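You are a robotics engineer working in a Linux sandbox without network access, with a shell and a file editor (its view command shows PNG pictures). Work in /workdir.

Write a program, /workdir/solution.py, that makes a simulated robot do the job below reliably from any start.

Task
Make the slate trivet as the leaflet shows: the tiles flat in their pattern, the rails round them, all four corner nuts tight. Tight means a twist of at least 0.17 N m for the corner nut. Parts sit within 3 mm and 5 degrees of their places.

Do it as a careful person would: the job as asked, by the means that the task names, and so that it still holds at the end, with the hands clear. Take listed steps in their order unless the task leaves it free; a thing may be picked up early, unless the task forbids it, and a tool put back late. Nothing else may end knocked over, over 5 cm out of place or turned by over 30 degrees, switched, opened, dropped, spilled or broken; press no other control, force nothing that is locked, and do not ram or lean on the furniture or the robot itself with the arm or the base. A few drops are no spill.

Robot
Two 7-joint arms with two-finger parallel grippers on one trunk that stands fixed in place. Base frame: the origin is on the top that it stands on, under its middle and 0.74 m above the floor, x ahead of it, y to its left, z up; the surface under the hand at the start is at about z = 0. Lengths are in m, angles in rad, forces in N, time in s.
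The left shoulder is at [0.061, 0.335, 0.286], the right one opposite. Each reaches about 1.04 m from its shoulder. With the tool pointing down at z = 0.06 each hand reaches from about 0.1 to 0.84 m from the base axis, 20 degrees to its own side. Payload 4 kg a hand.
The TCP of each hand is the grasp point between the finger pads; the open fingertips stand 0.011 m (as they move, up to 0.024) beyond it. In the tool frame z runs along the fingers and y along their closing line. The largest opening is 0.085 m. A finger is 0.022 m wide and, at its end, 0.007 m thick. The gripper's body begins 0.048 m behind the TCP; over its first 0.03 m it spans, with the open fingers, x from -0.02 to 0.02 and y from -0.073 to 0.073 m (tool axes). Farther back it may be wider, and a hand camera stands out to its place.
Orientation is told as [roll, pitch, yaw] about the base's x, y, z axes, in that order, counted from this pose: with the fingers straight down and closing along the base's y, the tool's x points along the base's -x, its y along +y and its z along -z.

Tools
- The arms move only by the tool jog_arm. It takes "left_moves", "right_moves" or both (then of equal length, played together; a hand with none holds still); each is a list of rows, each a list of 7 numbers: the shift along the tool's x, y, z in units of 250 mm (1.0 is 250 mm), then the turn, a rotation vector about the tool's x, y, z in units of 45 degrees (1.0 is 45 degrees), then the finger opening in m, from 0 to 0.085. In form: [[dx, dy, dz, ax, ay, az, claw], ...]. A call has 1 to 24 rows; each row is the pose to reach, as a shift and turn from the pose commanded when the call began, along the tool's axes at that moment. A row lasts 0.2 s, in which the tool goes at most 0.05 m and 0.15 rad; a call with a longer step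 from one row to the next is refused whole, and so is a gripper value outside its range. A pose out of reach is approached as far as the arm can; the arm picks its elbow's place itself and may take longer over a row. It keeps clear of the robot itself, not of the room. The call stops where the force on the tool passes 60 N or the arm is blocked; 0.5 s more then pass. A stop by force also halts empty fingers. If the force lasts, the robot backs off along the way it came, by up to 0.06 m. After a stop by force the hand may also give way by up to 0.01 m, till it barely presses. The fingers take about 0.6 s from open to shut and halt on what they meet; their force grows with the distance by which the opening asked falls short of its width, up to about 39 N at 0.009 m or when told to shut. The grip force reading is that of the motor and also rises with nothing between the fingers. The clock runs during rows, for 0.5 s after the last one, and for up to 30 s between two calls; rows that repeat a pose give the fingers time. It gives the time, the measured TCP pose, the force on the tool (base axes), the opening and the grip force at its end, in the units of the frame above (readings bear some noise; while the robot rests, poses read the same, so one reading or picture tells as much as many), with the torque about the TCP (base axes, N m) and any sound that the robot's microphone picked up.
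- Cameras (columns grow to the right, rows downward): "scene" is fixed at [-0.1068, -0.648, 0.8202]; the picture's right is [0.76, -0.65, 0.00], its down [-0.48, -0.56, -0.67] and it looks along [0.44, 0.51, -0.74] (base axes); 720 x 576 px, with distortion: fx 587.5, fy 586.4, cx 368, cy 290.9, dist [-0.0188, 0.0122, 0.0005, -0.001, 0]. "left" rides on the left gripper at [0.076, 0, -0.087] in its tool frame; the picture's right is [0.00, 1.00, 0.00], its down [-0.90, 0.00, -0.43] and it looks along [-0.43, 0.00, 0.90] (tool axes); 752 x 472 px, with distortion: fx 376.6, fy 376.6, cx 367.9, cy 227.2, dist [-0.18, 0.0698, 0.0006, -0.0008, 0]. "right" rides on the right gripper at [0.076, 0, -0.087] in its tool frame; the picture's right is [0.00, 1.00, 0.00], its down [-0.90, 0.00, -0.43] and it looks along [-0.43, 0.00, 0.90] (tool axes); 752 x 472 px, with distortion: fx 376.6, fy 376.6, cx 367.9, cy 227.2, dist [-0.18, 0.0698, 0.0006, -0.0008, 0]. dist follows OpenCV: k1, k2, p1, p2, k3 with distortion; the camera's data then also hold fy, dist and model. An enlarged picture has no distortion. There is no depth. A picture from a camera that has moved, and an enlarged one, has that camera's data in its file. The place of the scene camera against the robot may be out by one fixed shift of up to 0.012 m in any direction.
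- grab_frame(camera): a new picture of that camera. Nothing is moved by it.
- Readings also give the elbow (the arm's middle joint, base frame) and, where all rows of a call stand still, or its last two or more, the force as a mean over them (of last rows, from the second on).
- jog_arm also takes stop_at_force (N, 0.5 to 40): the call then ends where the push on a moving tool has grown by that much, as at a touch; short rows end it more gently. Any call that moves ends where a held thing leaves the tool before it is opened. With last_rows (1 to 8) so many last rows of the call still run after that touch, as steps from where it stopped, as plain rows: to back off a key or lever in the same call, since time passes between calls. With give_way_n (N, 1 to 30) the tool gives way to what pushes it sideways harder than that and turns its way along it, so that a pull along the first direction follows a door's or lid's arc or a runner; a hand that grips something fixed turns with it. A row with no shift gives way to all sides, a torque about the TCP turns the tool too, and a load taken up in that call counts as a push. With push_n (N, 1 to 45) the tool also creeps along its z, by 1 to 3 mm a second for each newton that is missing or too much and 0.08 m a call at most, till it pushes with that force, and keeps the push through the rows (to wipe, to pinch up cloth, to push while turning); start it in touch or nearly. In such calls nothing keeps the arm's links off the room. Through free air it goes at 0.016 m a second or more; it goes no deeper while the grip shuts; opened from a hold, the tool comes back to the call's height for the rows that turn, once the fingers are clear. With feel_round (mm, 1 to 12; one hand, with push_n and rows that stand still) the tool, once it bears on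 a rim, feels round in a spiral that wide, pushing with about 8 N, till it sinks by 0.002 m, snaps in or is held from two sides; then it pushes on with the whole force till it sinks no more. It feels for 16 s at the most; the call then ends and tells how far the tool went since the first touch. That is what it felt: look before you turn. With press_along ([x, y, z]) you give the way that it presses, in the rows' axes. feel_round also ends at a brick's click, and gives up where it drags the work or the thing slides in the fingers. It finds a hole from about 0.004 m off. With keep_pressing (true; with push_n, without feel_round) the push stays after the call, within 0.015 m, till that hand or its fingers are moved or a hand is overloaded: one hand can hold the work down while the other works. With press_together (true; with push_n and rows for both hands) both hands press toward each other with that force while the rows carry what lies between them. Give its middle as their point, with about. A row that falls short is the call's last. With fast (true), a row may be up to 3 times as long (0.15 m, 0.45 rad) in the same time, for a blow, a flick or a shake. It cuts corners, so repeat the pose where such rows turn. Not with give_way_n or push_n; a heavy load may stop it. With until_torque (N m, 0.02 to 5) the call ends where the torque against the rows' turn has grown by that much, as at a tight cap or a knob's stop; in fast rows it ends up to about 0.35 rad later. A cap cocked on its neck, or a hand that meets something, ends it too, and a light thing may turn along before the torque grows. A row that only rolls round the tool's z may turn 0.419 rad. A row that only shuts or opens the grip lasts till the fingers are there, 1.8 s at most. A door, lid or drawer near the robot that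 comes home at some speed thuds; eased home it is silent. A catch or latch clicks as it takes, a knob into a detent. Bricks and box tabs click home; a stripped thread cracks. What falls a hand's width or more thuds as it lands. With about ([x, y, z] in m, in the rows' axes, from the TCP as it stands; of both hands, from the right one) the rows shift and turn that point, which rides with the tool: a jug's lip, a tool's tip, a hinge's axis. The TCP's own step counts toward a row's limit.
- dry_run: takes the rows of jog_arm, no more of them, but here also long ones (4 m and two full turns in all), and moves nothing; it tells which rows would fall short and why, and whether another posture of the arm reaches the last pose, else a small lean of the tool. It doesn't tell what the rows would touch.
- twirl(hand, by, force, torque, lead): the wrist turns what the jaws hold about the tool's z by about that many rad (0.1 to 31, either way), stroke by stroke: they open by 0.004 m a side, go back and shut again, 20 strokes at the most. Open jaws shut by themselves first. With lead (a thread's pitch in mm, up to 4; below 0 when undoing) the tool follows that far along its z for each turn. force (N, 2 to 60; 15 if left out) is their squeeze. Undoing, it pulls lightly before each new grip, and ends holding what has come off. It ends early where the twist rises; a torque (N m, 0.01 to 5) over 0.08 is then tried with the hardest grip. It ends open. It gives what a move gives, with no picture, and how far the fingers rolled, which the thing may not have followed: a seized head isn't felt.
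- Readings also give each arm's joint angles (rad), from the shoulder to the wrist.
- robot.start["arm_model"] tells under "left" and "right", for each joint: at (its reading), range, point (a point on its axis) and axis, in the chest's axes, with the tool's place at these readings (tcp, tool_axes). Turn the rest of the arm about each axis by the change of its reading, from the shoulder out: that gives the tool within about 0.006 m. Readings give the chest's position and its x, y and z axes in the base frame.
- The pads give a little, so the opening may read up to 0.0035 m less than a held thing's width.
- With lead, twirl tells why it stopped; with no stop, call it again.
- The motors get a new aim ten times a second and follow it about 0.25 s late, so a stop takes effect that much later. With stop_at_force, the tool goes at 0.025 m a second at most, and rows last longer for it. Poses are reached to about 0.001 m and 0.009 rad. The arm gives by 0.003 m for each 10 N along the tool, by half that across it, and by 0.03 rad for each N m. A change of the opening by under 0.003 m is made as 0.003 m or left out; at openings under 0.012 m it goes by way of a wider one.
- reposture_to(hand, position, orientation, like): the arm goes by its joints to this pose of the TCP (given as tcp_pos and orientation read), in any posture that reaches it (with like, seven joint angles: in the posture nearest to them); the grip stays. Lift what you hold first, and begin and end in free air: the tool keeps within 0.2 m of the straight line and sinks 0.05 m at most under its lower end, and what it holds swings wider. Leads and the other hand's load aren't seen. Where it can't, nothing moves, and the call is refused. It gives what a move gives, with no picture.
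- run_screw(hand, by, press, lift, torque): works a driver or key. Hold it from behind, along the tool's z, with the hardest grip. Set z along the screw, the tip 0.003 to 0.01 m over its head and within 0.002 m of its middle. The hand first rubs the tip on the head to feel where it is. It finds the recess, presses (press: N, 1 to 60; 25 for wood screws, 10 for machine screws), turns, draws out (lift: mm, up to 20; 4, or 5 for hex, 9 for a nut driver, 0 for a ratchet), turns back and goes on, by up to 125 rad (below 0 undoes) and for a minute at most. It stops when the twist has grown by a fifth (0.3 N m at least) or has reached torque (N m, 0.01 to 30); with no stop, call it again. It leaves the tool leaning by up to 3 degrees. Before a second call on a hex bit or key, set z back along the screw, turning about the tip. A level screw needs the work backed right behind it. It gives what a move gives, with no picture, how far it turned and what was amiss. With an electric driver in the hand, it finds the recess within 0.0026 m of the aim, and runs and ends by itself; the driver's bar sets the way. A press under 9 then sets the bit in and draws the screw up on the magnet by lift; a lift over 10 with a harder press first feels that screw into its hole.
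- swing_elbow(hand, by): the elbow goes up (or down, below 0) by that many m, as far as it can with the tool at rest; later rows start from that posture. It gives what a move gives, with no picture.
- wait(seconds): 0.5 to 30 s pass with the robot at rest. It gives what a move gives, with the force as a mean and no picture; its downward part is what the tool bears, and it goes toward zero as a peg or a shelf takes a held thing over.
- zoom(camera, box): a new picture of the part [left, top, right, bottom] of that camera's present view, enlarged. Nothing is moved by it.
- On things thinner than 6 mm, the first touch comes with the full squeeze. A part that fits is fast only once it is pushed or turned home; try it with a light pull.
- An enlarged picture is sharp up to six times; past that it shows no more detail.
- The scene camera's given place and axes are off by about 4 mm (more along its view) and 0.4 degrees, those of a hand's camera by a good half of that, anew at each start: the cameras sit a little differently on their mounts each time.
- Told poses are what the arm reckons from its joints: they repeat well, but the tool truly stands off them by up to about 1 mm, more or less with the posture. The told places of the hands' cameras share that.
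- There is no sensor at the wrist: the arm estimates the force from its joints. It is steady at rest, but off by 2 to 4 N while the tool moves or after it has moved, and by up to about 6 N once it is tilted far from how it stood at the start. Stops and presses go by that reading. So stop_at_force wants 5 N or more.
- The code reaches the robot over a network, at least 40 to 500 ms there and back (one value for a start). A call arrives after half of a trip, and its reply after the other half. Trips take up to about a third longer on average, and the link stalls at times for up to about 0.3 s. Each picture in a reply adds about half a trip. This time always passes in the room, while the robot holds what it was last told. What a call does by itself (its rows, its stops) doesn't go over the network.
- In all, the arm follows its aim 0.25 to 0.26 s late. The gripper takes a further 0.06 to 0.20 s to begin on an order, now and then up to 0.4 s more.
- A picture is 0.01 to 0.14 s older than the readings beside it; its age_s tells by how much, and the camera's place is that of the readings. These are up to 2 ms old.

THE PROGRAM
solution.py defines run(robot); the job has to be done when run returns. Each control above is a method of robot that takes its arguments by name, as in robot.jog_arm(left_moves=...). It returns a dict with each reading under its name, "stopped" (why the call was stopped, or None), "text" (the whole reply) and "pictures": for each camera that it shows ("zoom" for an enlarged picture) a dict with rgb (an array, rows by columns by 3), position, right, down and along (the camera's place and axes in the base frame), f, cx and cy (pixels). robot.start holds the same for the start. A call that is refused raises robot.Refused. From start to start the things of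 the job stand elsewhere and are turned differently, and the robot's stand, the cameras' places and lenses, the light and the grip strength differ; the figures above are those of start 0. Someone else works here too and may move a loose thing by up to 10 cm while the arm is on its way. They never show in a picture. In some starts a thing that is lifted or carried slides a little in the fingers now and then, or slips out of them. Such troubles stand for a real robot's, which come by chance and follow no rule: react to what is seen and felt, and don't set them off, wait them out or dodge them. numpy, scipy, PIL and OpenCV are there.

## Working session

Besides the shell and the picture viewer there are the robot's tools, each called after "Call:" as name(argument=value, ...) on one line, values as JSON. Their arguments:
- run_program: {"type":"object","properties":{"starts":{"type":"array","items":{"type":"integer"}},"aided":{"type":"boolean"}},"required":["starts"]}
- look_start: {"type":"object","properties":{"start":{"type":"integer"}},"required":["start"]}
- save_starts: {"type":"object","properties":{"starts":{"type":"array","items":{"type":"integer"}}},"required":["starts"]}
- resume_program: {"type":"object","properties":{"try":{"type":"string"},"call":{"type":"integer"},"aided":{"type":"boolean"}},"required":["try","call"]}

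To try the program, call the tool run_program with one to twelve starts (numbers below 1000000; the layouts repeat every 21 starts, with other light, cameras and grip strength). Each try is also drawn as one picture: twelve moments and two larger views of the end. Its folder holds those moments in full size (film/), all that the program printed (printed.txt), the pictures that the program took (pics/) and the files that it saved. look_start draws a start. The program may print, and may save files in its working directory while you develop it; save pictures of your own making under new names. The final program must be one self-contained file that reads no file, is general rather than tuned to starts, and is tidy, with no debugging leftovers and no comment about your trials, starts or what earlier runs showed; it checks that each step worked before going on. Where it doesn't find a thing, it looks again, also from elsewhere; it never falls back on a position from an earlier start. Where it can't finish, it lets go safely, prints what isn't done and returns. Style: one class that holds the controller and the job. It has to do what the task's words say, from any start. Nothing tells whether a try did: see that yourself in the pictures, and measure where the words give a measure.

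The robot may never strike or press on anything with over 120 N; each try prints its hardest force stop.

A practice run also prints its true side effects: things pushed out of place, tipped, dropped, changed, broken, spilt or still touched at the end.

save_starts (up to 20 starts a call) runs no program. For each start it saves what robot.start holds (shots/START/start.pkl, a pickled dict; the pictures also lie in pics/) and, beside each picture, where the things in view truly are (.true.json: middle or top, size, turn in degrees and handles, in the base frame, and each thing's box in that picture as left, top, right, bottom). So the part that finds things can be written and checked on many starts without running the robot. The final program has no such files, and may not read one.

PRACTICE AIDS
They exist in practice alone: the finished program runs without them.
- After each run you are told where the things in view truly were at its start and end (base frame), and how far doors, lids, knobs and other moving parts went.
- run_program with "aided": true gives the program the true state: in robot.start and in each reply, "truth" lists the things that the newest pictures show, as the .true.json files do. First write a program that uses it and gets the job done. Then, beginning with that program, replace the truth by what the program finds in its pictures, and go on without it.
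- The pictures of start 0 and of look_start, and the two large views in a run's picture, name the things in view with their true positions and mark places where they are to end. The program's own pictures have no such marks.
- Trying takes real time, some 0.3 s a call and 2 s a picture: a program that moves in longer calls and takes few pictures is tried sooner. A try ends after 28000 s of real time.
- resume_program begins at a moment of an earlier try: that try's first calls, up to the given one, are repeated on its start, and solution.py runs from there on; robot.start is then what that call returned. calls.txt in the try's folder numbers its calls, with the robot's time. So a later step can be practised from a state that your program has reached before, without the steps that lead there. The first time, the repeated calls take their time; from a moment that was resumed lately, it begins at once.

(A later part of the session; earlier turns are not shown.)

```bash
cd /workdir && sed -n 900,1300p src/e_job.py
```

```text
        return [other for other in self.laid_parts() if other.name in names and other.frame[0, 3] * seat.frame[0, 3] > 0]

    def reopen(self, seat):
        """Count a laid part as loose again."""
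        self.loose.append(loose_part(seat.name, self.board @ seat.laid))
        seat.laid, seat.done = None, False
        return self.loose[-1]

    def look_closely(self, part):
        try:
            arm, _, lookout = self.plan_touch(part, np.zeros(3))
        except RuntimeError:
            self.dismiss(part)
            raise
        self.travel(arm, part.frame @ lookout, DRAG_OPENING)
        return self.find_near(arm, part)

    def shove(self, arm, path, goal):
        """Go along a level path against a light load, and make up for what the arm yields."""
        self.play(arm, path)
        for _ in range(2):
            missing = shortfall(self.tool(arm), goal)[:2]
            if np.hypot(*missing) > 0.0006:
                self.move(arm, pose(*missing) @ arm.aim)

    def feel_top(self, arm, touch, force):
        """Come down on a part with the fingertips: how much higher its top is than that pose expects."""
        self.travel(arm, raised(touch, 0.01), DRAG_OPENING)
        return self.tool(arm)[2, 3] - touch[2, 3] if self.lower(arm, touch[2, 3] - 0.008 - force / 3000, force) else -np.inf

    def rub(self, arm, depth, shifts):
        """Press the fingertips on what they touch, move them by each of these shifts in turn, and lift them."""
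        path = [pose(*shift) @ raised(arm.aim, -depth) for shift in np.repeat([np.zeros(3), *shifts], 2, 0)]
        self.play(arm, path + [raised(path[-1], depth + 0.01)])

    def press_home(self, part, seat):
        """Feel whether a rail has gone all the way down its studs; if not, press on its middle and rock it."""
        home = levelled(part.frame, BOARD_HEIGHT)
        arm, touch, lookout = self.plan_touch(loose_part(part.name, home), np.zeros(3), [(0, 0)])
        along, outward = 0.0025 * home[:3, 0], 0.002 * unit(self.board[:3, :3] @ seat.frame[:3, 3])
        height = self.feel_top(arm, home @ touch, 12)
        for depth in (0.006, 0.009, 0.012, 0.012):
            if height > 0.0015:
                self.rub(arm, depth, [along, -along, outward])
                height = self.feel_top(arm, home @ touch, 12)
        if part.name == "long rail":
            # The short rails need the room that the play on the studs gives.
            self.rub(arm, 0.003, [outward])
        stuck = height > 0.0015
        part.frame, part.pressed = self.board @ levelled(inverse(self.board) @ part.frame, height if stuck else 0), True
        seat.failures += stuck
        self.play(arm, [raised(arm.aim, 0.02)] + self.line(raised(arm.aim, 0.02), part.frame @ lookout))
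        self.find_near(arm, part)

    def drag(self, part, shift):
        """Slide a part by pressing the fingertips on its top."""
        arm, touch, lookout = self.plan_touch(part, shift)
        part.slides += 1
        height = self.feel_top(arm, part.frame @ touch, 6)
        if abs(height) > 0.004:
            self.lift(arm, 0.04)
            if height < 0:
                self.dismiss(part)
            self.find_near(arm, part)
            raise RuntimeError(f"the top of the {part.name} isn't felt where it should be")
        start = raised(arm.aim, -PRESS_DEPTH)
        path = [start] + self.line(start, pose(*shift) @ start, 0.008)
        self.clear_path(arm, path)
        self.shove(arm, path, pose(*shift) @ self.tool(arm))
        before, part.frame = part.frame, pose(*shift) @ part.frame
        above = raised(arm.aim, 0.025)
        self.play(arm, [above] + self.line(above, part.frame @ lookout))
        self.find_near(arm, part, [pose(*share * shift) @ before for share in (0.75, 0.5, 0.25, 0)])

    def topple(self, part):
        """Push a tile that stands on its side over with the fingertips, by choice toward where it has room."""
        model, shifts = KINDS[part.name].shape, np.outer((0.05, -0.05), part.frame[:3, 0])
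        room = gaps([body(part.name, raised(part.frame, 0.002))], self.clutter(part) + self.furniture[:2], 0.8 * shifts)
        way = np.argmax(room.clip(-0.01, 0.01) + self.dice.normal(size=2) * 0.002 * self.setbacks)
        level = raised(part.frame, self.dice.uniform(0.5, 0.6) * model.body.top - model.top)
        arm, touch, _ = self.plan_touch(loose_part(part.name, level), shifts[way], [((-0.036, 0.036)[way], 0)])
        self.travel(arm, raised(level @ touch, 0.04), DRAG_OPENING)
        if self.lower(arm, (level @ touch)[2, 3]):
            self.lift(arm, 0.004)
        path = self.line(arm.aim, pose(*shifts[way]) @ arm.aim, 0.005)
        self.clear_path(arm, path)
        self.forget(part)
        self.lost, self.setbacks = part, self.setbacks + 1
        self.play(arm, path, stop_at_force=8)
        self.lift(arm, 0.05)

    def push_home(self, part, seat):
        """Push an end tile in by its outer side, with both fingers, so that it comes to lie square."""
        outward = self.board @ pose(yaw=np.pi * (seat.frame[0, 3] < 0))
        corners = carry(inverse(outward) @ part.frame, END.body.corners)
        x, y = np.abs(seat.frame[0, 3]), seat.frame[1, 3] * np.sign(seat.frame[0, 3])
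        first = pose(corners[:, 0].max() + FINGER_HALF + 0.004, corners[:, 1].mean(), 0.004)
        last = pose(x + END_HALF_X + FINGER_HALF - 0.0003 * min(part.slides + 1, 4), y + 0.0007 * (y > 0), 0.004)
        tips = TOOL_DOWN @ pose(z=-tip_length(PUSH_OPENING))
        options = np.array([[outward @ place @ tips for place in (first @ turn, last @ turn, pose(x, y, 0.06) @ turn @ pose(0.035))]
                            for turn in (pose(), pose(yaw=np.pi))]).swapaxes(0, 1)
        arm, index = self.easiest(self.arms, options, PUSH_OPENING)
        start, goal, lookout = options[:, index]
        part.slides += 1
        self.travel(arm, raised(start, RAIL_HEIGHT + 0.002), PUSH_OPENING)
        if self.lower(arm, start[2, 3]) and self.tool(arm)[2, 3] > start[2, 3] + 0.003:
            raise RuntimeError(f"the fingers met something on the way down beside the {part.name}")
        self.shove(arm, self.line(arm.aim, goal, 0.005), goal)
        before, part.frame = part.frame, nearest_turn(part.name, self.board @ seat.frame, part.frame)
        clear = pose(*0.004 * outward[:2, 0]) @ arm.aim
        self.play(arm, [clear, raised(clear, 0.03)] + self.line(raised(clear, 0.03), lookout))
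        self.find_near(arm, part, [before])

    def misplacement(self, part, seat):
        """The shifts and turns, in board axes, that a part lacks to its seat."""
        return shortfall(nearest_turn(part.name, inverse(self.board) @ part.frame, seat.frame), seat.frame)

    def needs_squaring(self, part, seat):
        """Whether an end tile has to be pushed home, which can be done till the short rail is laid."""
        if KINDS[part.name] is not END_KIND or self.laid_at_end(seat, "short rail") or part.slides > 4:
            return False
        jut = np.abs(carry(inverse(self.board) @ part.frame, END.body.corners)[:, 0]).max() - FIELD_X
        return not part.slides or jut > 0.00015 * part.slides - 0.0006 or abs(self.misplacement(part, seat)[5]) > 0.04

    def accept(self, part, seat, within):
        """Count a part as laid if it is this near to its seat; tells whether it is."""
        missing, local = self.misplacement(part, seat), nearest_turn(part.name, inverse(self.board) @ part.frame, seat.frame)
        if np.hypot(*missing[:2]) > within or abs(missing[5]) > 0.06 or self.needs_squaring(part, seat):
            return False
        seat.laid, seat.done = levelled(local, seat.frame[2, 3]), part.name != "nut"
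        if not part.name.endswith("tile"):
            seat.laid[:2, 3] = seat.frame[:2, 3] - missing[:2].clip(-STUD_PLAY, STUD_PLAY)
        self.inspected, self.detours = False, 0
        self.forget(part)
        return True

    def bring_to_seat(self, part, seat):
        """Count a part as laid, or slide or press it toward its seat; tells whether any of that could be done."""
        missing, tile = self.misplacement(part, seat), part.name.endswith("tile")
        distance, height = np.hypot(*missing[:2]), -missing[2]
        if part.name != seat.name:
            return False
        if part.name.endswith("rail") and not part.pressed and distance < 0.004 and height < 0.01:
            self.press_home(part, seat)
            return True
        if (height > (0.004 if tile else 0.0015 + THREAD_LENGTH * (part.name == "nut")) or askew(part.frame)
                or abs(missing[5]) > (0.1 if KINDS[part.name] is END_KIND else 0.06)):
            return False
        # A rail that has been felt to lie flat on the board so near its seat is on both its studs.
        if self.accept(part, seat, min(0.0009 + 0.0003 * part.slides, 0.0019) if tile else 0.004 if part.pressed else 0.0025):
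            self.say(f"{part.name} laid, {1000 * distance:.1f} mm and {np.degrees(abs(missing[5])):.1f} degrees off")
            return True
        shift = (self.board[:3, :3] @ missing[:3]) * (1, 1, 0)
        course = body(part.name, raised(self.board @ seat.frame, 0.002))
        if not tile or part.slides > 7 or distance > 0.07:
            return False
        if distance > 0.004 and not free_ways(course, self.clutter(part), -0.85 * shift[None])[0]:
            return False
        if self.needs_squaring(part, seat) and abs(missing[1]) < 0.002 + 0.3 * abs(missing[0]):
            self.push_home(part, seat)
        else:
            self.drag(part, shift)
        return True

    def inspect(self):
        """Look at the whole assembly from above; tiles that don't seem to be on their seats have to be seen to again."""
        view = self.look(self.overlook(0.14))
        self.locate_board(view)
        for seat in self.laid_parts():
            if seat.name.endswith("tile") and seat.rounds < 3:
                if self.laid_at_end(seat, "short rail"):
                    seat.frame = seat.place
                part = self.reopen(seat)
                part.slides = 3
                if not (self.spot(view, part) and self.accept(part, seat, 0.002)):
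                    self.say(f"the {seat.name} needs a closer look")
                    seat.rounds, part.distance = seat.rounds + 1, np.inf
        self.inspected = True

    def stroke_range(self, seat):
        """The arm, and the rolls between which it can turn a nut without coming near anything."""
        options, middle = [], (self.board @ seat.frame)[:3, 3] + (0, 0, NUT_COLLAR + tip_length(NUT_WIDTH))
        for arm in self.arms:
            stations = np.tile(stations_of(arm, pose(*middle) @ TOOL_DOWN), (27, 1))
            stations[:, ROLL] = np.linspace(-2.6, 2.6, 27)
            tools = tools_at(arm, stations)
            costs = self.effort(arm, np.stack([tools, raised(tools, 0.04)]), 0.036).max(0)
            for low, high in itertools.combinations(range(27), 2):
                if 4 <= high - low <= 20:
                    cost = costs[low:high + 1].max() + 150 / (high - low) + 5 * (arm is not self.active)
                    options.append((cost, arm, stations[high], 0.2 * (high - low)))
        cost, arm, station, span = min(options, key=lambda option: option[0])
        if not np.isfinite(cost):
            raise RuntimeError("no hand can turn this nut")
        return arm, station, span

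    def nut_height(self, arm, seat):
        """Look at a nut on its stud: where the stud is, and how far the nut stands above the rail."""
        view = self.look(arm)
        self.locate_board(view, [body("nut", raised(self.board @ seat.frame, rise)) for rise in (0, THREAD_LENGTH)])
        results = [fit(view, NUT, raised(self.board @ seat.frame, rise), (0.0003, 0.0003, 0.002, 0, 0, 0))
                   for rise in (0, 0.003, 0.006, -NUT_COLLAR)]
        best = max(results, key=lambda result: result.share)
        if best.share < 0.5:
            seat.laid, self.lost = None, Item(name="nut", frame=self.board @ seat.frame)
            raise RuntimeError("the nut isn't on its stud")
        return best.frame[:3, 3], (inverse(self.board @ seat.frame) @ best.frame)[2, 3]

    def stroke(self, arm, start, span):
        """The turns along a stroke from a station, and the balls that the arm then covers."""
        turns = np.linspace(0, span, 21)
        return turns, self.sweep(arm, [tools_at(arm, start) @ pose(yaw=turn) for turn in turns])

    def twirl(self, arm, start, span, torque):
        """Turn a nut by one stroke from a station; tells how far that could go and whether the twist rose to this torque."""
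        self.play(arm, tools_at(arm, np.vstack([leg(arm, self.station(arm), start), start])))
        turns, balls = self.stroke(arm, start, span)
        by = turns[np.logical_and.accumulate(self.clearance(balls, self.balls(self.other(arm))) > -0.004)].max(initial=0)
        if by < 0.6:
            arm.mishaps.append(start)
            raise RuntimeError(f"the {arm.hand} arm has no room to turn the nut")
        stopped = self.call("twirl", hand=arm.hand, by=float(by), torque=torque, force=40, lead=1000 * THREAD_PITCH)["stopped"]
        self.reckon(arm)
        if self.read(arm, "opening") < NUT_WIDTH:
            raise RuntimeError("the fingers lost the nut")
        return by, "torque asked" in str(stopped)

    def tighten(self, seat):
        """Run a nut down its stud, then tighten it by torque."""
        arm, start, span = self.stroke_range(seat)
        tool = tools_at(arm, start)
        self.travel(arm, raised(tool, 0.04), NUT_WIDTH + 0.011)
        self.make_way(self.other(arm), self.stroke(arm, start, span)[1].reshape(-1, 4))
        tool[:2, 3] = self.nut_height(arm, seat)[0][:2]
        self.settle(arm, raised(tool, 0.02), 0.0005, [(0, 0, 0.02)])
        if self.lower(arm, tool[2, 3]) and self.tool(arm)[2, 3] > tool[2, 3] + 0.003:
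            raise RuntimeError("the fingers met something on the way down to the nut")
        start, left, felt = stations_of(arm, tool), 1.5 * THREAD_LENGTH / THREAD_PITCH * TURN, False
        while left > 0 and not felt:
            by, snug = self.twirl(arm, start, span, SNUG_TORQUE)
            left -= by
            # A weak grip slips before the firm torque is reached; the snug one then confirms that the nut stands.
            felt = snug and any(self.twirl(arm, start, 0.8, torque)[1] for torque in (FIRM_TORQUE, SNUG_TORQUE))
        self.lift(arm, 0.04)
        height = self.nut_height(arm, seat)[1]
        if not felt and height < -NUT_COLLAR / 2:
            self.reopen(seat).name, seat.rounds = "upturned nut", 0
            raise RuntimeError("the nut spins freely: it is upside down on its stud")
        seat.rounds += 1
        seat.done = (felt or seat.rounds > 1) and height < THREAD_LENGTH / 2
        if not seat.done:
            raise RuntimeError(f"the nut isn't tight yet ({1000 * height:.1f} mm above the rail)")
        self.say("nut tight" if felt else "nut as tight as the hardest grip gets it")

    # ------------------------------------------------------------ the job

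    def advance(self):
        """Do the next thing that the leaflet asks for."""
        seats = next(filter(None, ([seat for seat in step if not seat.done] for step in self.steps)), [])
        name = seats[0].name if seats else None
        if self.board_in_doubt:
            return self.find_board_again()
        for arm in self.arms:
            if arm.load:
                return self.deliver(arm, family(arm.load.name) == name)
        if self.lost:
            lost, self.lost = self.lost, None
            return self.survey([lost.name], self.odds_round(lost.frame, 0.15), 4, 0.2)
        for seat in seats:
            if seat.laid is not None:
                return self.tighten(seat)
        parts = list(filter(self.on_board, self.known(name)))
        if (name in ("short rail", None) or any(seat.failures > 1 for seat in seats)) and not parts and not self.inspected:
            return self.inspect()
        for part in parts:
            if part.distance == np.inf:
                return self.look_closely(part)
        for part, seat in sorted(itertools.product(parts, seats), key=lambda pair: np.hypot(*self.misplacement(*pair)[:2])):
            if self.bring_to_seat(part, seat):
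                return None
        if not self.known(name):
            self.odds **= 0.7
            self.survey([name], self.odds, 10, SURVEY_HEIGHT - 0.04 * (self.setbacks % 3))
            if not self.known(name):
                self.phantoms = []
                raise RuntimeError(f"no {name} can be found")
        parts = parts or self.known(name)
        parts = [part for part in parts if part.name == parts[-1].name]
        if parts[0].name in STANDING:
            return self.look_closely(parts[0]) and self.topple(parts[0])
        plan, limit = self.plan_pick(parts, seats), 45 + 10 * self.detours
        if not plan or plan.cost > limit or plan.part.reaches > 3:
            self.detours += 1
            plan = min(filter(None, [plan, self.plan_pick(parts, seats, True)]), key=lambda plan: plan.cost, default=None)
        if plan and plan.part.reaches < 4 and plan.cost < limit:
            return self.pick(plan)
        part = plan.part if plan else parts[self.dice.integers(len(parts))]
        part.reaches, part.pressed = 0, False
        return self.look_closely(part) and self.drag(part, self.better_place(part, seats))

    def progress(self):
        """How many parts are done, and one more once all of them have been inspected."""
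        done = [seat.done for seat in self.seats]
        return sum(done) + (all(done) and self.inspected)

    def take_stock(self):
        """After a mishap: lift the hands clear, and open those that hold nothing."""
        self.call("wait", seconds=0.5)
        for arm in self.arms:
            if not arm.load and self.read(arm, "grip_force") > 5:
                self.set_claw(arm, self.read(arm, "opening") + 0.008)
            rise = TRAVEL_HEIGHT - lowest(self.balls(arm))
            if rise > 0.005:
                self.lift(arm, rise)
            self.straighten(arm, 0.55 if arm.load else 0.35)

    def persist(self, action, finished=lambda: True, most_setbacks=32):
        """Repeat an action till it has got somewhere, taking stock after each mishap."""
        self.setbacks, shaken = 0, False
        for _ in range(160):
            try:
                if shaken:
                    shaken = False
                    self.take_stock()
                action()
                if finished():
                    return
            except self.troubles as mishap:
                self.say(mishap)
                self.setbacks, shaken = self.setbacks + 1, True
                if self.setbacks > most_setbacks:
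                    break
        raise RuntimeError("too much has gone wrong with this step")

    def prepare(self):
        """Calibrate the cameras, make sure of the leaflet's place and find the parts."""
        views = {}

        def next_camera():
            if self.board_in_doubt:
                self.find_board_again()
            arm = next(arm for arm in self.arms if arm.hand not in views)
            views[arm.hand] = self.calibrate(arm)

        self.persist(next_camera, lambda: len(views) == len(self.arms))
        leaflet, support = fit_together(sum(views.values(), []), PAGE, self.leaflet, (0.005, 0.002, 0.004, 0.008, 0.02, 0.01),
                                        PAGE_MOUNTING)
        self.leaflet = leaflet if support > 40 else self.leaflet
        self.furniture = furniture(self.leaflet, self.wall, self.shoulders)
        self.odds = self.odds_round(self.board, 0.55)
        self.persist(lambda: self.survey(PART_NAMES, self.odds, 8))

    def finish(self):
        """Leave the hands empty and clear of the work."""
        self.take_stock()
        for arm in self.arms:
            if arm.load:
                self.deliver(arm, False)
            if lowest(self.balls(arm)) < 0.12:
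                self.lift(arm, 0.07)

    def work(self):
        try:
            self.find_room()
            self.prepare()
            while (reached := self.progress()) <= len(self.seats):
                self.persist(self.advance, lambda: self.progress() > reached)
        except self.troubles as reason:
            self.say(f"giving up: {reason}")
        try:
            self.finish()
        except self.troubles as reason:
            self.say(f"the hands could not be cleared: {reason}")
        undone = [seat.name for seat in self.seats if not seat.done]
        self.say(f"not done: {', '.join(undone)}" if undone else "the trivet is finished")


def run(robot):
    TrivetMaker(robot).work()
```

```bash
cd /workdir && cat tmp/t15.py; echo -----; cat tmp/devrun.py; echo -----; cat tmp/devstand.py; echo ----; cat tmp/pv.py; ls runs/040_start124 | head; tail -30 runs/040_start124/printed.txt
```

```text
exec(open('/workdir/tmp/pv.py').read())
run='40_124';P=np.array([0.308,0.169,0.028]);ims=[]
g=[float(l.split()[1]) for l in open(rundir(run)+'/calls.txt') if 'grab_frame' in l]
F=[p for p in pics(run) if not os.path.basename(p).startswith('000')]
n=0
for t,p in zip(g,F):
    if t<707: continue
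    c=cam(p);u=project(c,P)
    if not in_sight(c,u,30): continue
    d=np.linalg.norm(c.frame[:3,3]-P)
    n+=1
    if d>0.42 and n>3: continue
    im=np.array(Image.open(p).convert('RGB'));u=u.astype(int);r=int(30/d)
    im=np.pad(im,((300,300),(300,300),(0,0)))[u[1]+300-r:u[1]+300+r,u[0]+300-r:u[0]+300+r];im=cv2.resize(im,(300,300),interpolation=cv2.INTER_CUBIC)
    cv2.putText(im,'%s t%.0f d%.2f'%(os.path.basename(p)[:6],t,d),(3,14),0,0.5,(255,0,255));ims.append(im)
print(n,len(ims));sheet(ims[:24],6,'tmp/a.png')
-----
import pickle, os, json, time, traceback


class Dev(TrivetMaker):
    count = 0
    detours = 0

    def call(self, control, **arguments):
        self.count += 1
        reply = super().call(control, **arguments)
        slim = {k: v for k, v in reply.items() if k != "pictures"}
        slim["pictures"] = {c: {k: v for k, v in p.items() if k != "rgb"} for c, p in reply.get("pictures", {}).items()}
        with open("replies.pkl", "ab") as f:
            pickle.dump((self.count, control, arguments, slim), f)
        return reply

    def say(self, text):
        super().say(f"[{self.count}] {text}")

    def checkpoint(self):
        state = {k: v for k, v in vars(self).items() if k not in ("robot", "find_room", "prepare", "troubles")}
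        state["readings"] = {k: v for k, v in self.readings.items() if k not in ("pictures", "truth")}
        os.makedirs("state", exist_ok=True)
        pickle.dump(state, open(f"state/{self.count}.pkl", "wb"))

    def advance(self):
        self.checkpoint()
        return super().advance()


def run(robot):
    if "arm_model" in robot.start and robot.start["clock"] < 0.01:
        return Dev(robot).work()
    job = Dev.__new__(Dev)
    vars(job).update(pickle.load(open(open("/workdir/tmp/resume.txt").read().strip(), "rb")))
    job.robot, job.troubles = robot, (RuntimeError, ValueError, robot.Refused)
    job.readings.update(robot.start)
    for seat, new in zip(job.seats, sum(leaflet_steps(), [])):
        seat.place = new.place
    job.find_room = job.prepare = lambda: None
    job.work()
-----
exec(open('/workdir/tmp/devrun.py').read().split("def run(robot)")[0])


class Stand(Dev):
    def stand_up(self, name):
        ways = ways_to_hold(name, 1.1)
        ways = ways[[k for k in range(len(ways)) if TILTS[k % len(TILTS)] == 0.9]].reshape(-1, 4, 4)
        options = []
        for arm in self.arms:
            for part in self.known(name):
                costs = self.handling(arm, name, [part.frame], ways[None])[0].ravel()
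                options += [(c, arm, part, g) for c, g in zip(costs, ways) if np.isfinite(c) and self.finger_room(part, g)]
        _, arm, part, grip = min(options, key=lambda o: o[0])
        self.pick(Item(arm=arm, part=part, grip=grip, relay=False))
        if not arm.load:
            return
        sites = self.free_places(name, 30, 0.06)
        tools = np.array([sites @ pose(z=z) @ tilted(0.9 - np.pi / 2) for z in (0.04, 0.12)])
        goal = tools[0, self.easiest([arm], tools, 0.07)[1]]
        goal = raised(goal, -body(name, goal @ inverse(arm.load.grip)).corners[:, 2].min())
        self.travel(arm, raised(goal, 0.07))
        self.move(arm, raised(goal, 0.015))
        self.lower(arm, goal[2, 3] - 0.006, 6)
        part = self.let_go(arm, levelled(goal @ inverse(arm.load.grip), 0))
        self.set_claw(arm, 0.085)
        self.lift(arm, 0.09)
        self.forget(part)
        self.lost = part
        self.say(f"STOOD {name} at {part.frame[:3, 3]}")
        self.todo.pop(0)
        self.busy = name

    def advance(self):
        if self.busy and not self.lost and sum(p.name == self.busy for p in self.known(self.busy)) >= self.wanted(self.busy):
            self.say(f"FLAT AGAIN {self.busy} {[p.frame[:2, 3].round(3) for p in self.known(self.busy)]}")
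            self.busy = None
            self.rounds += 1
            return
        if not self.busy:
            self.checkpoint()
            return self.stand_up(self.todo[0])
        for seat in self.seats:
            seat.done = seat.name != self.busy
        self.say(f"known {[(p.name, p.frame[:3, 3].round(4), round(float(heading(p.frame)), 2)) for p in self.known(self.busy) if p.name != self.busy]}")
        if not self.lost and len(self.known(self.busy)) < self.wanted(self.busy):
            self.checkpoint()
            return self.survey([self.busy], self.odds, 4)
        return super().advance()

    def work(self):
        self.find_room()
        self.prepare()
        self.todo, self.busy, self.rounds = ["black tile", "orange tile", "grey tile", "green tile", "beige tile"], None, 0
        for k in range(5):
            try:
                self.persist(self.advance, lambda: self.rounds > k, 5)
            except RuntimeError as e:
                self.say(e)
                self.busy, self.rounds = None, k + 1
        self.take_stock()


def run(robot):
    Stand(robot).work()
----
exec(open('/workdir/tmp/rp.py').read())
def pics(run):
    return [p for p in sorted(glob.glob(rundir(run)+'/pics/*.png'),key=lambda p:int(os.path.basename(p).split('_')[0])) if 'scene' not in p]
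TINT={}
def pview(p,opening=WIDE_OPEN):
    d=json.load(open(p[:-4]+'.json'));d['rgb']=np.array(Image.open(p).convert('RGB'));v=make_view(d)
    v.tool=v.frame@inverse(MOUNT0);block_fingers(v,v.tool,opening);v.tint=table_tint(v);v.own=v.tint.copy()
    h=p.split('_')[-1][:-4];key=(os.path.dirname(p),h)
    if key not in TINT:
        TINT[key]=None;TINT[key]=pview(os.path.dirname(p)+f'/000_{h}.png').own
    if TINT[key] is not None: v.tint[1:]=TINT[key][1:]
    return v
def cam(p):
    d=json.load(open(p[:-4]+'.json'));d['rgb']=np.zeros((472,752,3));v=make_camera(d);v.tool=v.frame@inverse(MOUNT0);block_fingers(v,v.tool,WIDE_OPEN);return v
calls.txt
film
film.png
pics
printed.txt
solution.py
 1187.7 s  no grey tile can be found
 1221.0 s  the grey tile isn't where it was
 1392.2 s  no grey tile can be found
 1498.4 s  no grey tile can be found
 1634.1 s  no grey tile can be found
 1755.3 s  no grey tile can be found
 1838.0 s  no grey tile can be found
 1854.3 s  the grey tile isn't where it was
 2006.5 s  no grey tile can be found
 2109.6 s  no grey tile can be found
 2142.8 s  the grey tile isn't where it was
 2274.9 s  no grey tile can be found
 2281.7 s  the left hand has no clear way
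 2412.0 s  no grey tile can be found
 2495.9 s  the fingers did not close on the grey tile as they should
 2611.2 s  no grey tile can be found
 2752.7 s  no grey tile can be found
 2883.8 s  no grey tile can be found
 2976.8 s  no grey tile can be found
 3109.1 s  no grey tile can be found
 3245.6 s  no grey tile can be found
 3348.8 s  no grey tile can be found
 3369.8 s  the grey tile isn't where it was
 3506.7 s  no grey tile can be found
 3614.3 s  no grey tile can be found
 3641.9 s  the grey tile isn't where it was
 3794.3 s  the grey tile isn't where it was
 3917.3 s  no grey tile can be found
 3917.3 s  giving up: too much has gone wrong with this step
 3926.7 s  not done: grey tile, short rail, short rail, nut, nut, nut, nut
```

```bash
cd /workdir && export OMP_NUM_THREADS=1 OPENBLAS_NUM_THREADS=1; cat tmp/rp.py | head -60; cat src/c_find.py; python tmp/t15.py
```

```text
exec(open('/workdir/tmp/dev.py').read())
exec(compile(open(SRC+'/e_job.py').read(),'e_job.py','exec'))
def rundir(r): return glob.glob(f'/workdir/runs/{int(r):03d}_*' if str(r).isdigit() else '/workdir/runs/%03d_start%s'%(int(r.split('_')[0]),r.split('_')[1]))[0]
def replies(r):
    out={};last={};f=open(rundir(r)+'/replies.pkl','rb')
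    while True:
        try: c,k,a,d=pickle.load(f);last={**last,**d};out[c]=(k,a,last)
        except EOFError: break
    pics=[p for p in sorted(glob.glob(rundir(r)+'/pics/*.png'),key=lambda p:int(os.path.basename(p).split('_')[0])) if not os.path.basename(p).startswith('000')]
    grabs=[(c,cam) for c in out for cam in out[c][2]['pictures']]
    for (c,cam),p in zip(grabs[::-1],pics[::-1]): out[c][2]['pictures'][cam]['file']=p
    return out
def withpics(d):
    d=dict(d);d['pictures']={c:{**p,'rgb':np.array(Image.open(p['file']).convert('RGB'))} for c,p in d['pictures'].items()};return d
def listing(R,a,b):
    for c in range(a,b+1):
        if c not in R: continue
        k,arg,d=R[c];h=arg.get('hand') or arg.get('camera') or ('left' if 'left_moves' in arg else 'right');h=h if h in HANDS else 'left'
        rows=arg.get(h+'_moves',[]);o={x:y for x,y in arg.items() if 'moves' not in x and x not in('hand','camera','like','position','orientation')}
        print(c,'%.1f'%d['clock'],k[:4],h[0],len(rows),o or '',show(tool_of(d,h)@TOOL_DOWN),'op %.4f gf %.0f'%(d[h+'_opening'],d[h+'_grip_force']),'F',np.round(d[h+'_ft_force'],1),'Tz %.2f'%d[h+'_torque'][2],d['stopped'] or '',[os.path.basename(p.get('file','')) for p in d['pictures'].values()] or '')
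class Dev(TrivetMaker): pass
import __main__
__main__.Dev=Dev
class Replay:
    class Refused(Exception): pass
    class Diverged(BaseException): pass
    def __init__(s,R,count,strict=True): s.R=R;s.count=count;s.strict=strict
    def __getattr__(s,k):
        def f(**a):
            s.count+=1
            if s.count not in s.R or s.R[s.count][0]!=k: raise s.Diverged(s.count)
            return withpics(s.R[s.count][2])
        return f
def state(r,c,cls=None):
    cs=sorted(int(os.path.basename(p)[:-4]) for p in glob.glob(rundir(r)+'/state/*.pkl'));c=max(x for x in cs if x<=c)
    j=(cls or Dev).__new__(cls or Dev);vars(j).update(pickle.load(open(rundir(r)+f'/state/{c}.pkl','rb')));return j
def replay(r,c,R=None,cls=None):
    j=state(r,c,cls);j.robot=Replay(R or replies(r),j.count);return j
def step(j):
    try: j.advance()
    except RuntimeError as e: print('mishap',e)
    except Replay.Diverged as e: print('diverged at',e)
FITS=[]
_fit=fit
def fit(view,model,frame,slack,blockers=()):
    r=_fit(view,model,frame,slack,blockers);FITS.append((view,model,r,frame));return r
if __name__=='__main__' and len(sys.argv)==4 and sys.argv[0].endswith('rp.py'): listing(replies(sys.argv[1]),int(sys.argv[2]),int(sys.argv[3]))
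# ---------------------------------------------------------------- finding things

# Lowest and highest tones of each thing against the bare table.
COLOURS = {name: np.array(ranges).T for name, ranges in {
    "table": [(-0.5, 0.25), (-0.08, 0.1), (-0.05, 0.05)],
    "board": [(-0.65, -0.1), (0.36, 0.68), (0.12, 0.28)],
    "long rail": [(-1.6, -0.3), (0.25, 0.95), (0.22, 0.65)],
    "short rail": [(-1.6, -0.3), (0.25, 0.95), (0.22, 0.65)],
    "orange tile": [(-0.85, -0.25), (0.55, 1.1), (0.29, 0.52)],
    "green tile": [(-1.2, -0.15), (-0.2, 0.05), (-0.35, -0.11)],
    "beige tile": [(-0.6, 0.05), (0.14, 0.31), (0.02, 0.13)],
    "grey tile": [(-0.62, -0.2), (-0.18, -0.045), (-0.05, 0.03)],
    "black tile": [(-2.2, -0.72), (-0.15, 0.08), (-0.05, 0.07)],
    "nut": [(-1.7, 0.5), (0.3, 1.5), (-0.05, 0.38)],
}.items()}


def likeness(name, tones):
    low, high = COLOURS[family(name)]
    return np.clip(np.minimum(tones - low, high - tones) / (0.2, 0.065, 0.05) + 1, 0, 1).min(-1)


def table_tint(view):
    """The tones of the bare table: the least warm of the bright colours in the picture."""
    tones = view.tones[::4, ::4][view.blocked[::4, ::4] == 0]
    tones = tones[tones[:, 0] > np.percentile(tones[:, 0], 95) - 0.4]
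    return np.median(tones[np.abs(tones[:, 1] - np.percentile(tones[:, 1], 15)) < 0.08], 0)


def lighting(tones):
    """How bright the bare table would be where the table or the board shows these tones."""
    return tones[..., 0] + 0.35 * np.clip(tones[..., 1] / 0.5, 0, 1)


def chart(view, z, middle, radius, cell):
    """A picture laid out on the level z as seen from straight above, in tones against the table."""
    steps = np.arange(-radius, radius, cell)
    points = np.dstack(np.meshgrid(middle[0] + steps, middle[1] + steps, [z]))
    pixels = project(view, points)
    seen = in_sight(view, pixels) & (unit(view.frame[:3, 3] - points)[..., 2] > 0.3)
    tones = sample(cv2.GaussianBlur(view.tones, (0, 0), 0.8), pixels) - view.tint.astype(np.float32)
    window, size = np.ones((2 * int(0.04 / cell) + 1,) * 2, np.uint8), (int(0.12 / cell),) * 2
    # The lamps differ in colour, so the cast is taken out place by place: first roughly, then finely.
    for cast in (0.2, 0.1):
        light = cv2.dilate(np.where(seen, lighting(tones), -9).astype(np.float32), window)
        light = cv2.erode(np.where(seen, light, 9).astype(np.float32), window)
        bare = (seen & (np.abs(tones[..., 1]) < cast) & (lighting(tones) > light - 0.1)).astype(np.float32)
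        tones[..., 1:] -= cv2.blur(tones[..., 1:] * bare[..., None], size) / (cv2.blur(bare, size)[..., None] + 0.05)
    tones[..., 0] -= np.maximum(light, -1.0)
    return Item(points=points, tones=tones, seen=seen, cell=cell)


def best_places(plan, evidence, model, period, band, least):
    """Poses, best first, where the evidence fills a model's outline and is lacking round it."""
    size = np.linalg.norm(model.outline, axis=1).max()
    steps = np.arange(-int((size + band) / plan.cell) - 1, int((size + band) / plan.cell) + 2) * plan.cell
    grid, column = np.dstack(np.meshgrid(steps, steps, [0.0])), prism(model.outline, -1, 1)
    yaws = np.linspace(0, period, max(1, int(period * size / (0.7 * band))), endpoint=False)
    best, best_yaw = np.full(evidence.shape, -1.0, np.float32), np.zeros(evidence.shape)
    for yaw in yaws:
        distance = outside(placed(column, pose(yaw=yaw)), grid)
        inner, outer = distance < -0.15 * band, (distance > 0.3 * band) & (distance < 1.2 * band)
        kernel = (inner / inner.sum() - outer / outer.sum()).astype(np.float32)
        score = cv2.filter2D(evidence.astype(np.float32), -1, kernel, borderType=cv2.BORDER_CONSTANT)
        best_yaw[score > best] = yaw
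        best = np.maximum(best, score)
    peaks = np.argwhere((best > least) & (best >= ndimage.maximum_filter(best, int(0.025 / plan.cell))))
    peaks = sorted(map(tuple, peaks), key=lambda peak: -best[peak])
    return [pose(*plan.points[peak][:2], 0, best_yaw[peak]) for peak in peaks[:8]]


def tones_at(view, frame, points, z):
    """The tones against the table at points on a level of a part's axes, and which of them are seen."""
    pixels = project(view, carry(frame, np.c_[points, np.full(len(points), z)]))
    return sample(view.tones, pixels[None])[0] - view.tint, in_sight(view, pixels)


def corners_and_middles(model):
    return model.outline, (model.outline + np.roll(model.outline, -1, 0)) / 2


def top_tones(view, model, frame):
    points = np.vstack([share * p for p in corners_and_middles(model) for share in (0.45, 0.6, 0.75)])
    tones, seen = tones_at(view, frame, points, model.top)
    return tones[seen]


def surroundings(view, model, frame):
    """The tones seen round a part's foot, and those that the bare table has in the light which falls there."""
    points = np.vstack([p + gap * model.body.normals[:-2, :2] for p in corners_and_middles(model) for gap in (0.014, 0.024)])
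    tones, seen = tones_at(view, frame, points, 0)
    level = np.percentile(lighting(tones[seen]), 70) if seen.any() else 0.0
    bare = seen & (np.abs(tones[:, 1]) < 0.22) & (tones[:, 0] > level - 0.15)
    return tones[seen], np.r_[level, np.median(np.vstack([tones[bare, 1:], np.zeros((2, 2))]), 0)]


def colour_fit(view, name, frame):
    """How well a part's top has its colour, how far that runs on past a side, and how bare its surroundings are."""
    model = KINDS[name].shape
    top, (ring, white) = top_tones(view, model, frame), surroundings(view, model, frame)
    if len(ring) < 4 or len(top) < 4:
        return 0.0, 1.0, 0.0
    bare = np.maximum(likeness("table", ring - white), likeness("board", ring - white))
    beyond = [tones_at(view, frame, corners_and_middles(model)[1] + 0.008 * model.body.normals[:-2, :2], z) for z in (0, model.top)]
    spill = np.min([likeness(name, tones - white) * seen for tones, seen in beyond], 0)
    return likeness(name, top - white).mean(), spill.max(), bare.mean() * (white[0] > -0.9)


def hue_fit(view, name, frame):
    """How much of a part's top has its hue, however bright it is; from close by, colours may look paler."""
    model = KINDS[name].shape
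    tones = top_tones(view, model, frame) - surroundings(view, model, frame)[1] * (frame[2, 3] < 0.01)
    tones[:, 0] = COLOURS[family(name)][:, 0].mean()
    return max(likeness(name, tones * (1, gain, gain)).mean() for gain in (1, 1.4)) if len(tones) else 0.0


def grain(brightness, fine, coarse):
    return np.abs(cv2.GaussianBlur(brightness, (0, 0), fine) - cv2.GaussianBlur(brightness, (0, 0), coarse))


def end_tile_name(view, frame):
    """Which end tile lies there: glare can make a black one look grey, but only the grey ones are mottled."""
    grid = np.dstack(np.meshgrid(np.arange(-0.016, 0.016, 0.0005), np.arange(-0.029, 0.029, 0.0005), [TILE_HEIGHT]))
    top = sample(view.tones, project(view, carry(frame, grid)))[..., 0] - view.tint[0] - surroundings(view, END, frame)[1][0]
    return "grey tile" if np.median(top) + 60 * np.median(grain(top, 3, 6)) > -0.17 else "black tile"


def table_round(view, frame):
    """Whether it is bright and even round a place, as the table is; beside the table, floor tiles look like parts."""
    ring = np.vstack([circle(*frame[:2, 3], radius, 40) for radius in (0.045, 0.06, 0.075)])
    pixels = project(view, np.c_[ring, np.zeros(len(ring))])
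    seen, brightness = in_sight(view, pixels), view.tones[..., 0]
    bright, rough = (sample(image, pixels[None])[0][seen] for image in (brightness, grain(brightness, 1.5, 5)))
    return seen.any() and np.percentile(bright, 70) - view.usual_light - 25 * np.percentile(rough, 30) > -0.75


def find_parts(view, names, middle, radius):
    """The parts of these kinds that lie on the table within a square round the middle."""
    plan, found = chart(view, 0.008, middle, radius, 0.002), []
    for name in names:
        kind = KINDS[name]
        size = np.abs(kind.shape.outline).max()
        slack = (max(0.003, 0.08 * size), 0.003, 0.0005, 0, 0, min(0.08, 0.002 / size) if kind.period else 0)
        for guess in best_places(plan, likeness(name, plan.tones) * plan.seen, kind.shape, kind.period, 0.009, 0.42):
            result = fit(view, kind.shape, guess, slack)
            if result.whole < 0.85:
                continue
            # Bottom edges may be lost in a shadow, and glare may wash out the colour of wood and brass.
            share = max(result.share, result.good[result.edges[:, 9] > 0.99].mean())
            match, spill, bare = colour_fit(view, name, result.frame)
            match = max(match, 0.7 * (result.share > 0.95 and not kind.shape.plain))
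            merit = share * result.whole * match * min(1.0, bare / 0.8) * (1 - 0.5 * spill)
            if share > (0.65 if kind.shape.plain else 0.87) and merit > 0.5:
                told = end_tile_name(view, result.frame) if kind is END_KIND else name
                found.append((merit + 3 * size, loose_part(told if told in names else name, levelled(result.frame, 0))))
    kept = []
    for _, part in sorted(found, key=lambda pair: -pair[0]):
        if not any(overlap(part, other) for other in kept):
            kept.append(part)
    return kept


def stray_places(view, name, level, middle, radius, things):
    """Where on a level the colour of a part shows, though other things (name and solid) should show there."""
    sort, eye = KINDS[name], view.frame[:3, 3]
    plan = chart(view, level + 0.8 * sort.shape.top, middle, radius, 0.002)
    ground = eye + (plan.points - eye) * eye[2] / (eye[2] - plan.points[0, 0, 2])
    expected = 0.6 * likeness("table", plan.tones)
    for other, solid in things:
        covered = hides(solid, ground.reshape(-1, 3), eye).reshape(expected.shape)
        alike = np.array_equal(COLOURS[family(other)], COLOURS[family(name)])
        expected[covered] = 1 if alike else 0.6 * likeness(other, plan.tones[covered])
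    evidence = likeness(name, plan.tones) * (1 - expected) * plan.seen
    return [raised(place, level) for place in best_places(plan, evidence, sort.shape, sort.period, 0.009, 0.25)[:4]]


def apart(part, other):
    return np.linalg.norm(part.frame[:2, 3] - other.frame[:2, 3])


def overlap(part, other):
    """Whether the middle of one of two parts lies within the other."""
    return any(outside(placed(prism(KINDS[a.name].shape.outline, -1, 1), levelled(a.frame)), b.frame[:3, 3]) < 0.003
               for a, b in ((part, other), (other, part)))


def fit_together(views, model, guess, slack, mounting):
    """Fit a thing that stands on the table to several pictures: its place and how many edges bear it out.

    The model's pose is the place times its mounting.
    """
    spread = np.array([0.01, 0.01, 0.05])
    fits = [(view, fit(view, model, guess @ mounting, slack)) for view in views]
    fits = [(view, result) for view, result in fits if result.share > 0.45]

    def moved(change):
        return guess @ pose(change[0], change[1], 0, change[2])

    def misfit(change):
        rows = [view.trust * misses(view, result, moved(change) @ mounting) for view, result in fits]
        return np.concatenate(rows + [change / spread])

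    change = least_squares(misfit, np.zeros(3), x_scale=spread, loss="soft_l1").x
    return moved(change), sum(view.trust * result.share ** 2 * result.seen for view, result in fits)


def find_board(views):
    """The pose of the bare board; None if it isn't seen."""
    plans = [chart(view, BOARD_HEIGHT, (0.35, 0), 0.6, 0.004) for view in views]
    weights = [plan.seen * view.trust for plan, view in zip(plans, views)]
    evidence = sum((2 * likeness("board", plan.tones) - 1) * weight for plan, weight in zip(plans, weights))
    found = [fit_together(views, BOARD, guess, (0.007, 0.007, 0, 0, 0, 0.04), pose(z=BOARD_HEIGHT))
             for guess in best_places(plans[0], evidence / (sum(weights) + 0.05), BOARD, np.pi, 0.014, 0.6)]
    place, support = max(found, key=lambda pair: pair[1], default=(None, 0))
    return raised(place, BOARD_HEIGHT) if support > 25 else None


def drawing_score(views, stances):
    """For each x, y and yaw of the leaflet, how many drawings on white paper are seen where they should be."""
    cell = [(0, 0), (0.02, 0.01), (-0.02, 0.01), (0.02, -0.01), (-0.02, -0.01),
            (0.058, -0.02), (-0.058, -0.02), (0.058, 0.005), (-0.058, 0.005)]
    right, back, up = carry(PAGE_MOUNTING, [(x + dx, y + dy, 0) for x, y in PAGE_DRAWINGS for dx, dy in cell]).T
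    x, y, yaw = stances.T[:, :, None]
    points = np.stack([x + right * np.cos(yaw) - back * np.sin(yaw), y + right * np.sin(yaw) + back * np.cos(yaw),
                       up + 0 * x], -1)
    total = 0
    for view in views:
        pixels = project(view, points).reshape(len(stances), -1, len(cell), 2)
        seen, tones = in_sight(view, pixels), sample(view.tones, pixels) - view.tint
        white = tones[..., 0] - 1.5 * np.abs(tones[..., 1])
        paper = np.where(seen[..., 5:], white[..., 5:], 1).min(2)
        ink = (np.clip((paper[..., None] - white[..., :5]) / 0.25 - 0.4, -0.5, 1) * seen[..., :5]).mean(2)
        total = total + (np.where(paper > -0.9, ink, -0.3) * seen[..., 5:].mean(2) ** 0.5).sum(1)
    return total


def find_leaflet(views, board):
    """The middle of the leaflet's foot (y toward its back) along a side of the board; None if it isn't seen."""
    dice = np.random.default_rng(0)
    along, back, turn = dice.uniform((-0.25, 0.09, -0.35), (0.25, 0.28, 0.35), (16000, 3)).T
    side = dice.choice([-1, 1], len(along))
    feet = carry(board, np.c_[along, back * side, 0 * along])
    stances = np.c_[feet[:, :2], heading(board) + turn + np.pi * (side < 0)]
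    for spread in np.outer((1, 1, 0.5, 0.25), (0.01, 0.01, 0.04)):
        stances = stances[np.argsort(-drawing_score(views, stances))[:100]]
        stances = np.vstack([stances, stances.repeat(20, 0) + dice.normal(size=(2000, 3)) * spread])
    scores = drawing_score(views, stances)
    if scores.max() < 4:
        return None
    x, y, yaw = stances[scores.argmax()]
    return fit_together(views, PAGE, pose(x, y, 0, yaw), (0.007, 0.003, 0.006, 0.008, 0.025, 0.012), PAGE_MOUNTING)[0]


def find_wall(views, leaflet):
    """The foot of the wall behind the leaflet (y into it), where the bright table ends; None if it isn't seen."""
    turns, depths = np.arange(-0.25, 0.25, 0.008), np.arange(0.16, 0.34, 0.004)
    grid = np.dstack(np.meshgrid(np.arange(-0.7, 0.7, 0.008), depths, [0.0]))
    scores = np.zeros((len(turns), len(depths) - 4))
    for view, (k, turn) in itertools.product(views, enumerate(turns)):
        pixels = project(view, carry(leaflet @ pose(yaw=turn), grid))
        tones, seen = sample(view.tones, pixels) - view.tint, in_sight(view, pixels)
        drop = tones[:-4, :, 0] - np.minimum(tones[3:-1, :, 0], tones[4:, :, 0])
        table = (np.abs(tones[:-4, :, 1]) < 0.15) & (tones[:-4, :, 0] > -1.0)
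        scores[k] += (np.clip(drop / 0.25 - 0.6, -0.6, 1) * table * seen[:-4] * seen[4:]).sum(1)
    k, row = np.unravel_index(scores.argmax(), scores.shape)
    return leaflet @ pose(yaw=turns[k]) @ pose(y=depths[row + 2]) if scores.max() > 15 else None
54 36
```

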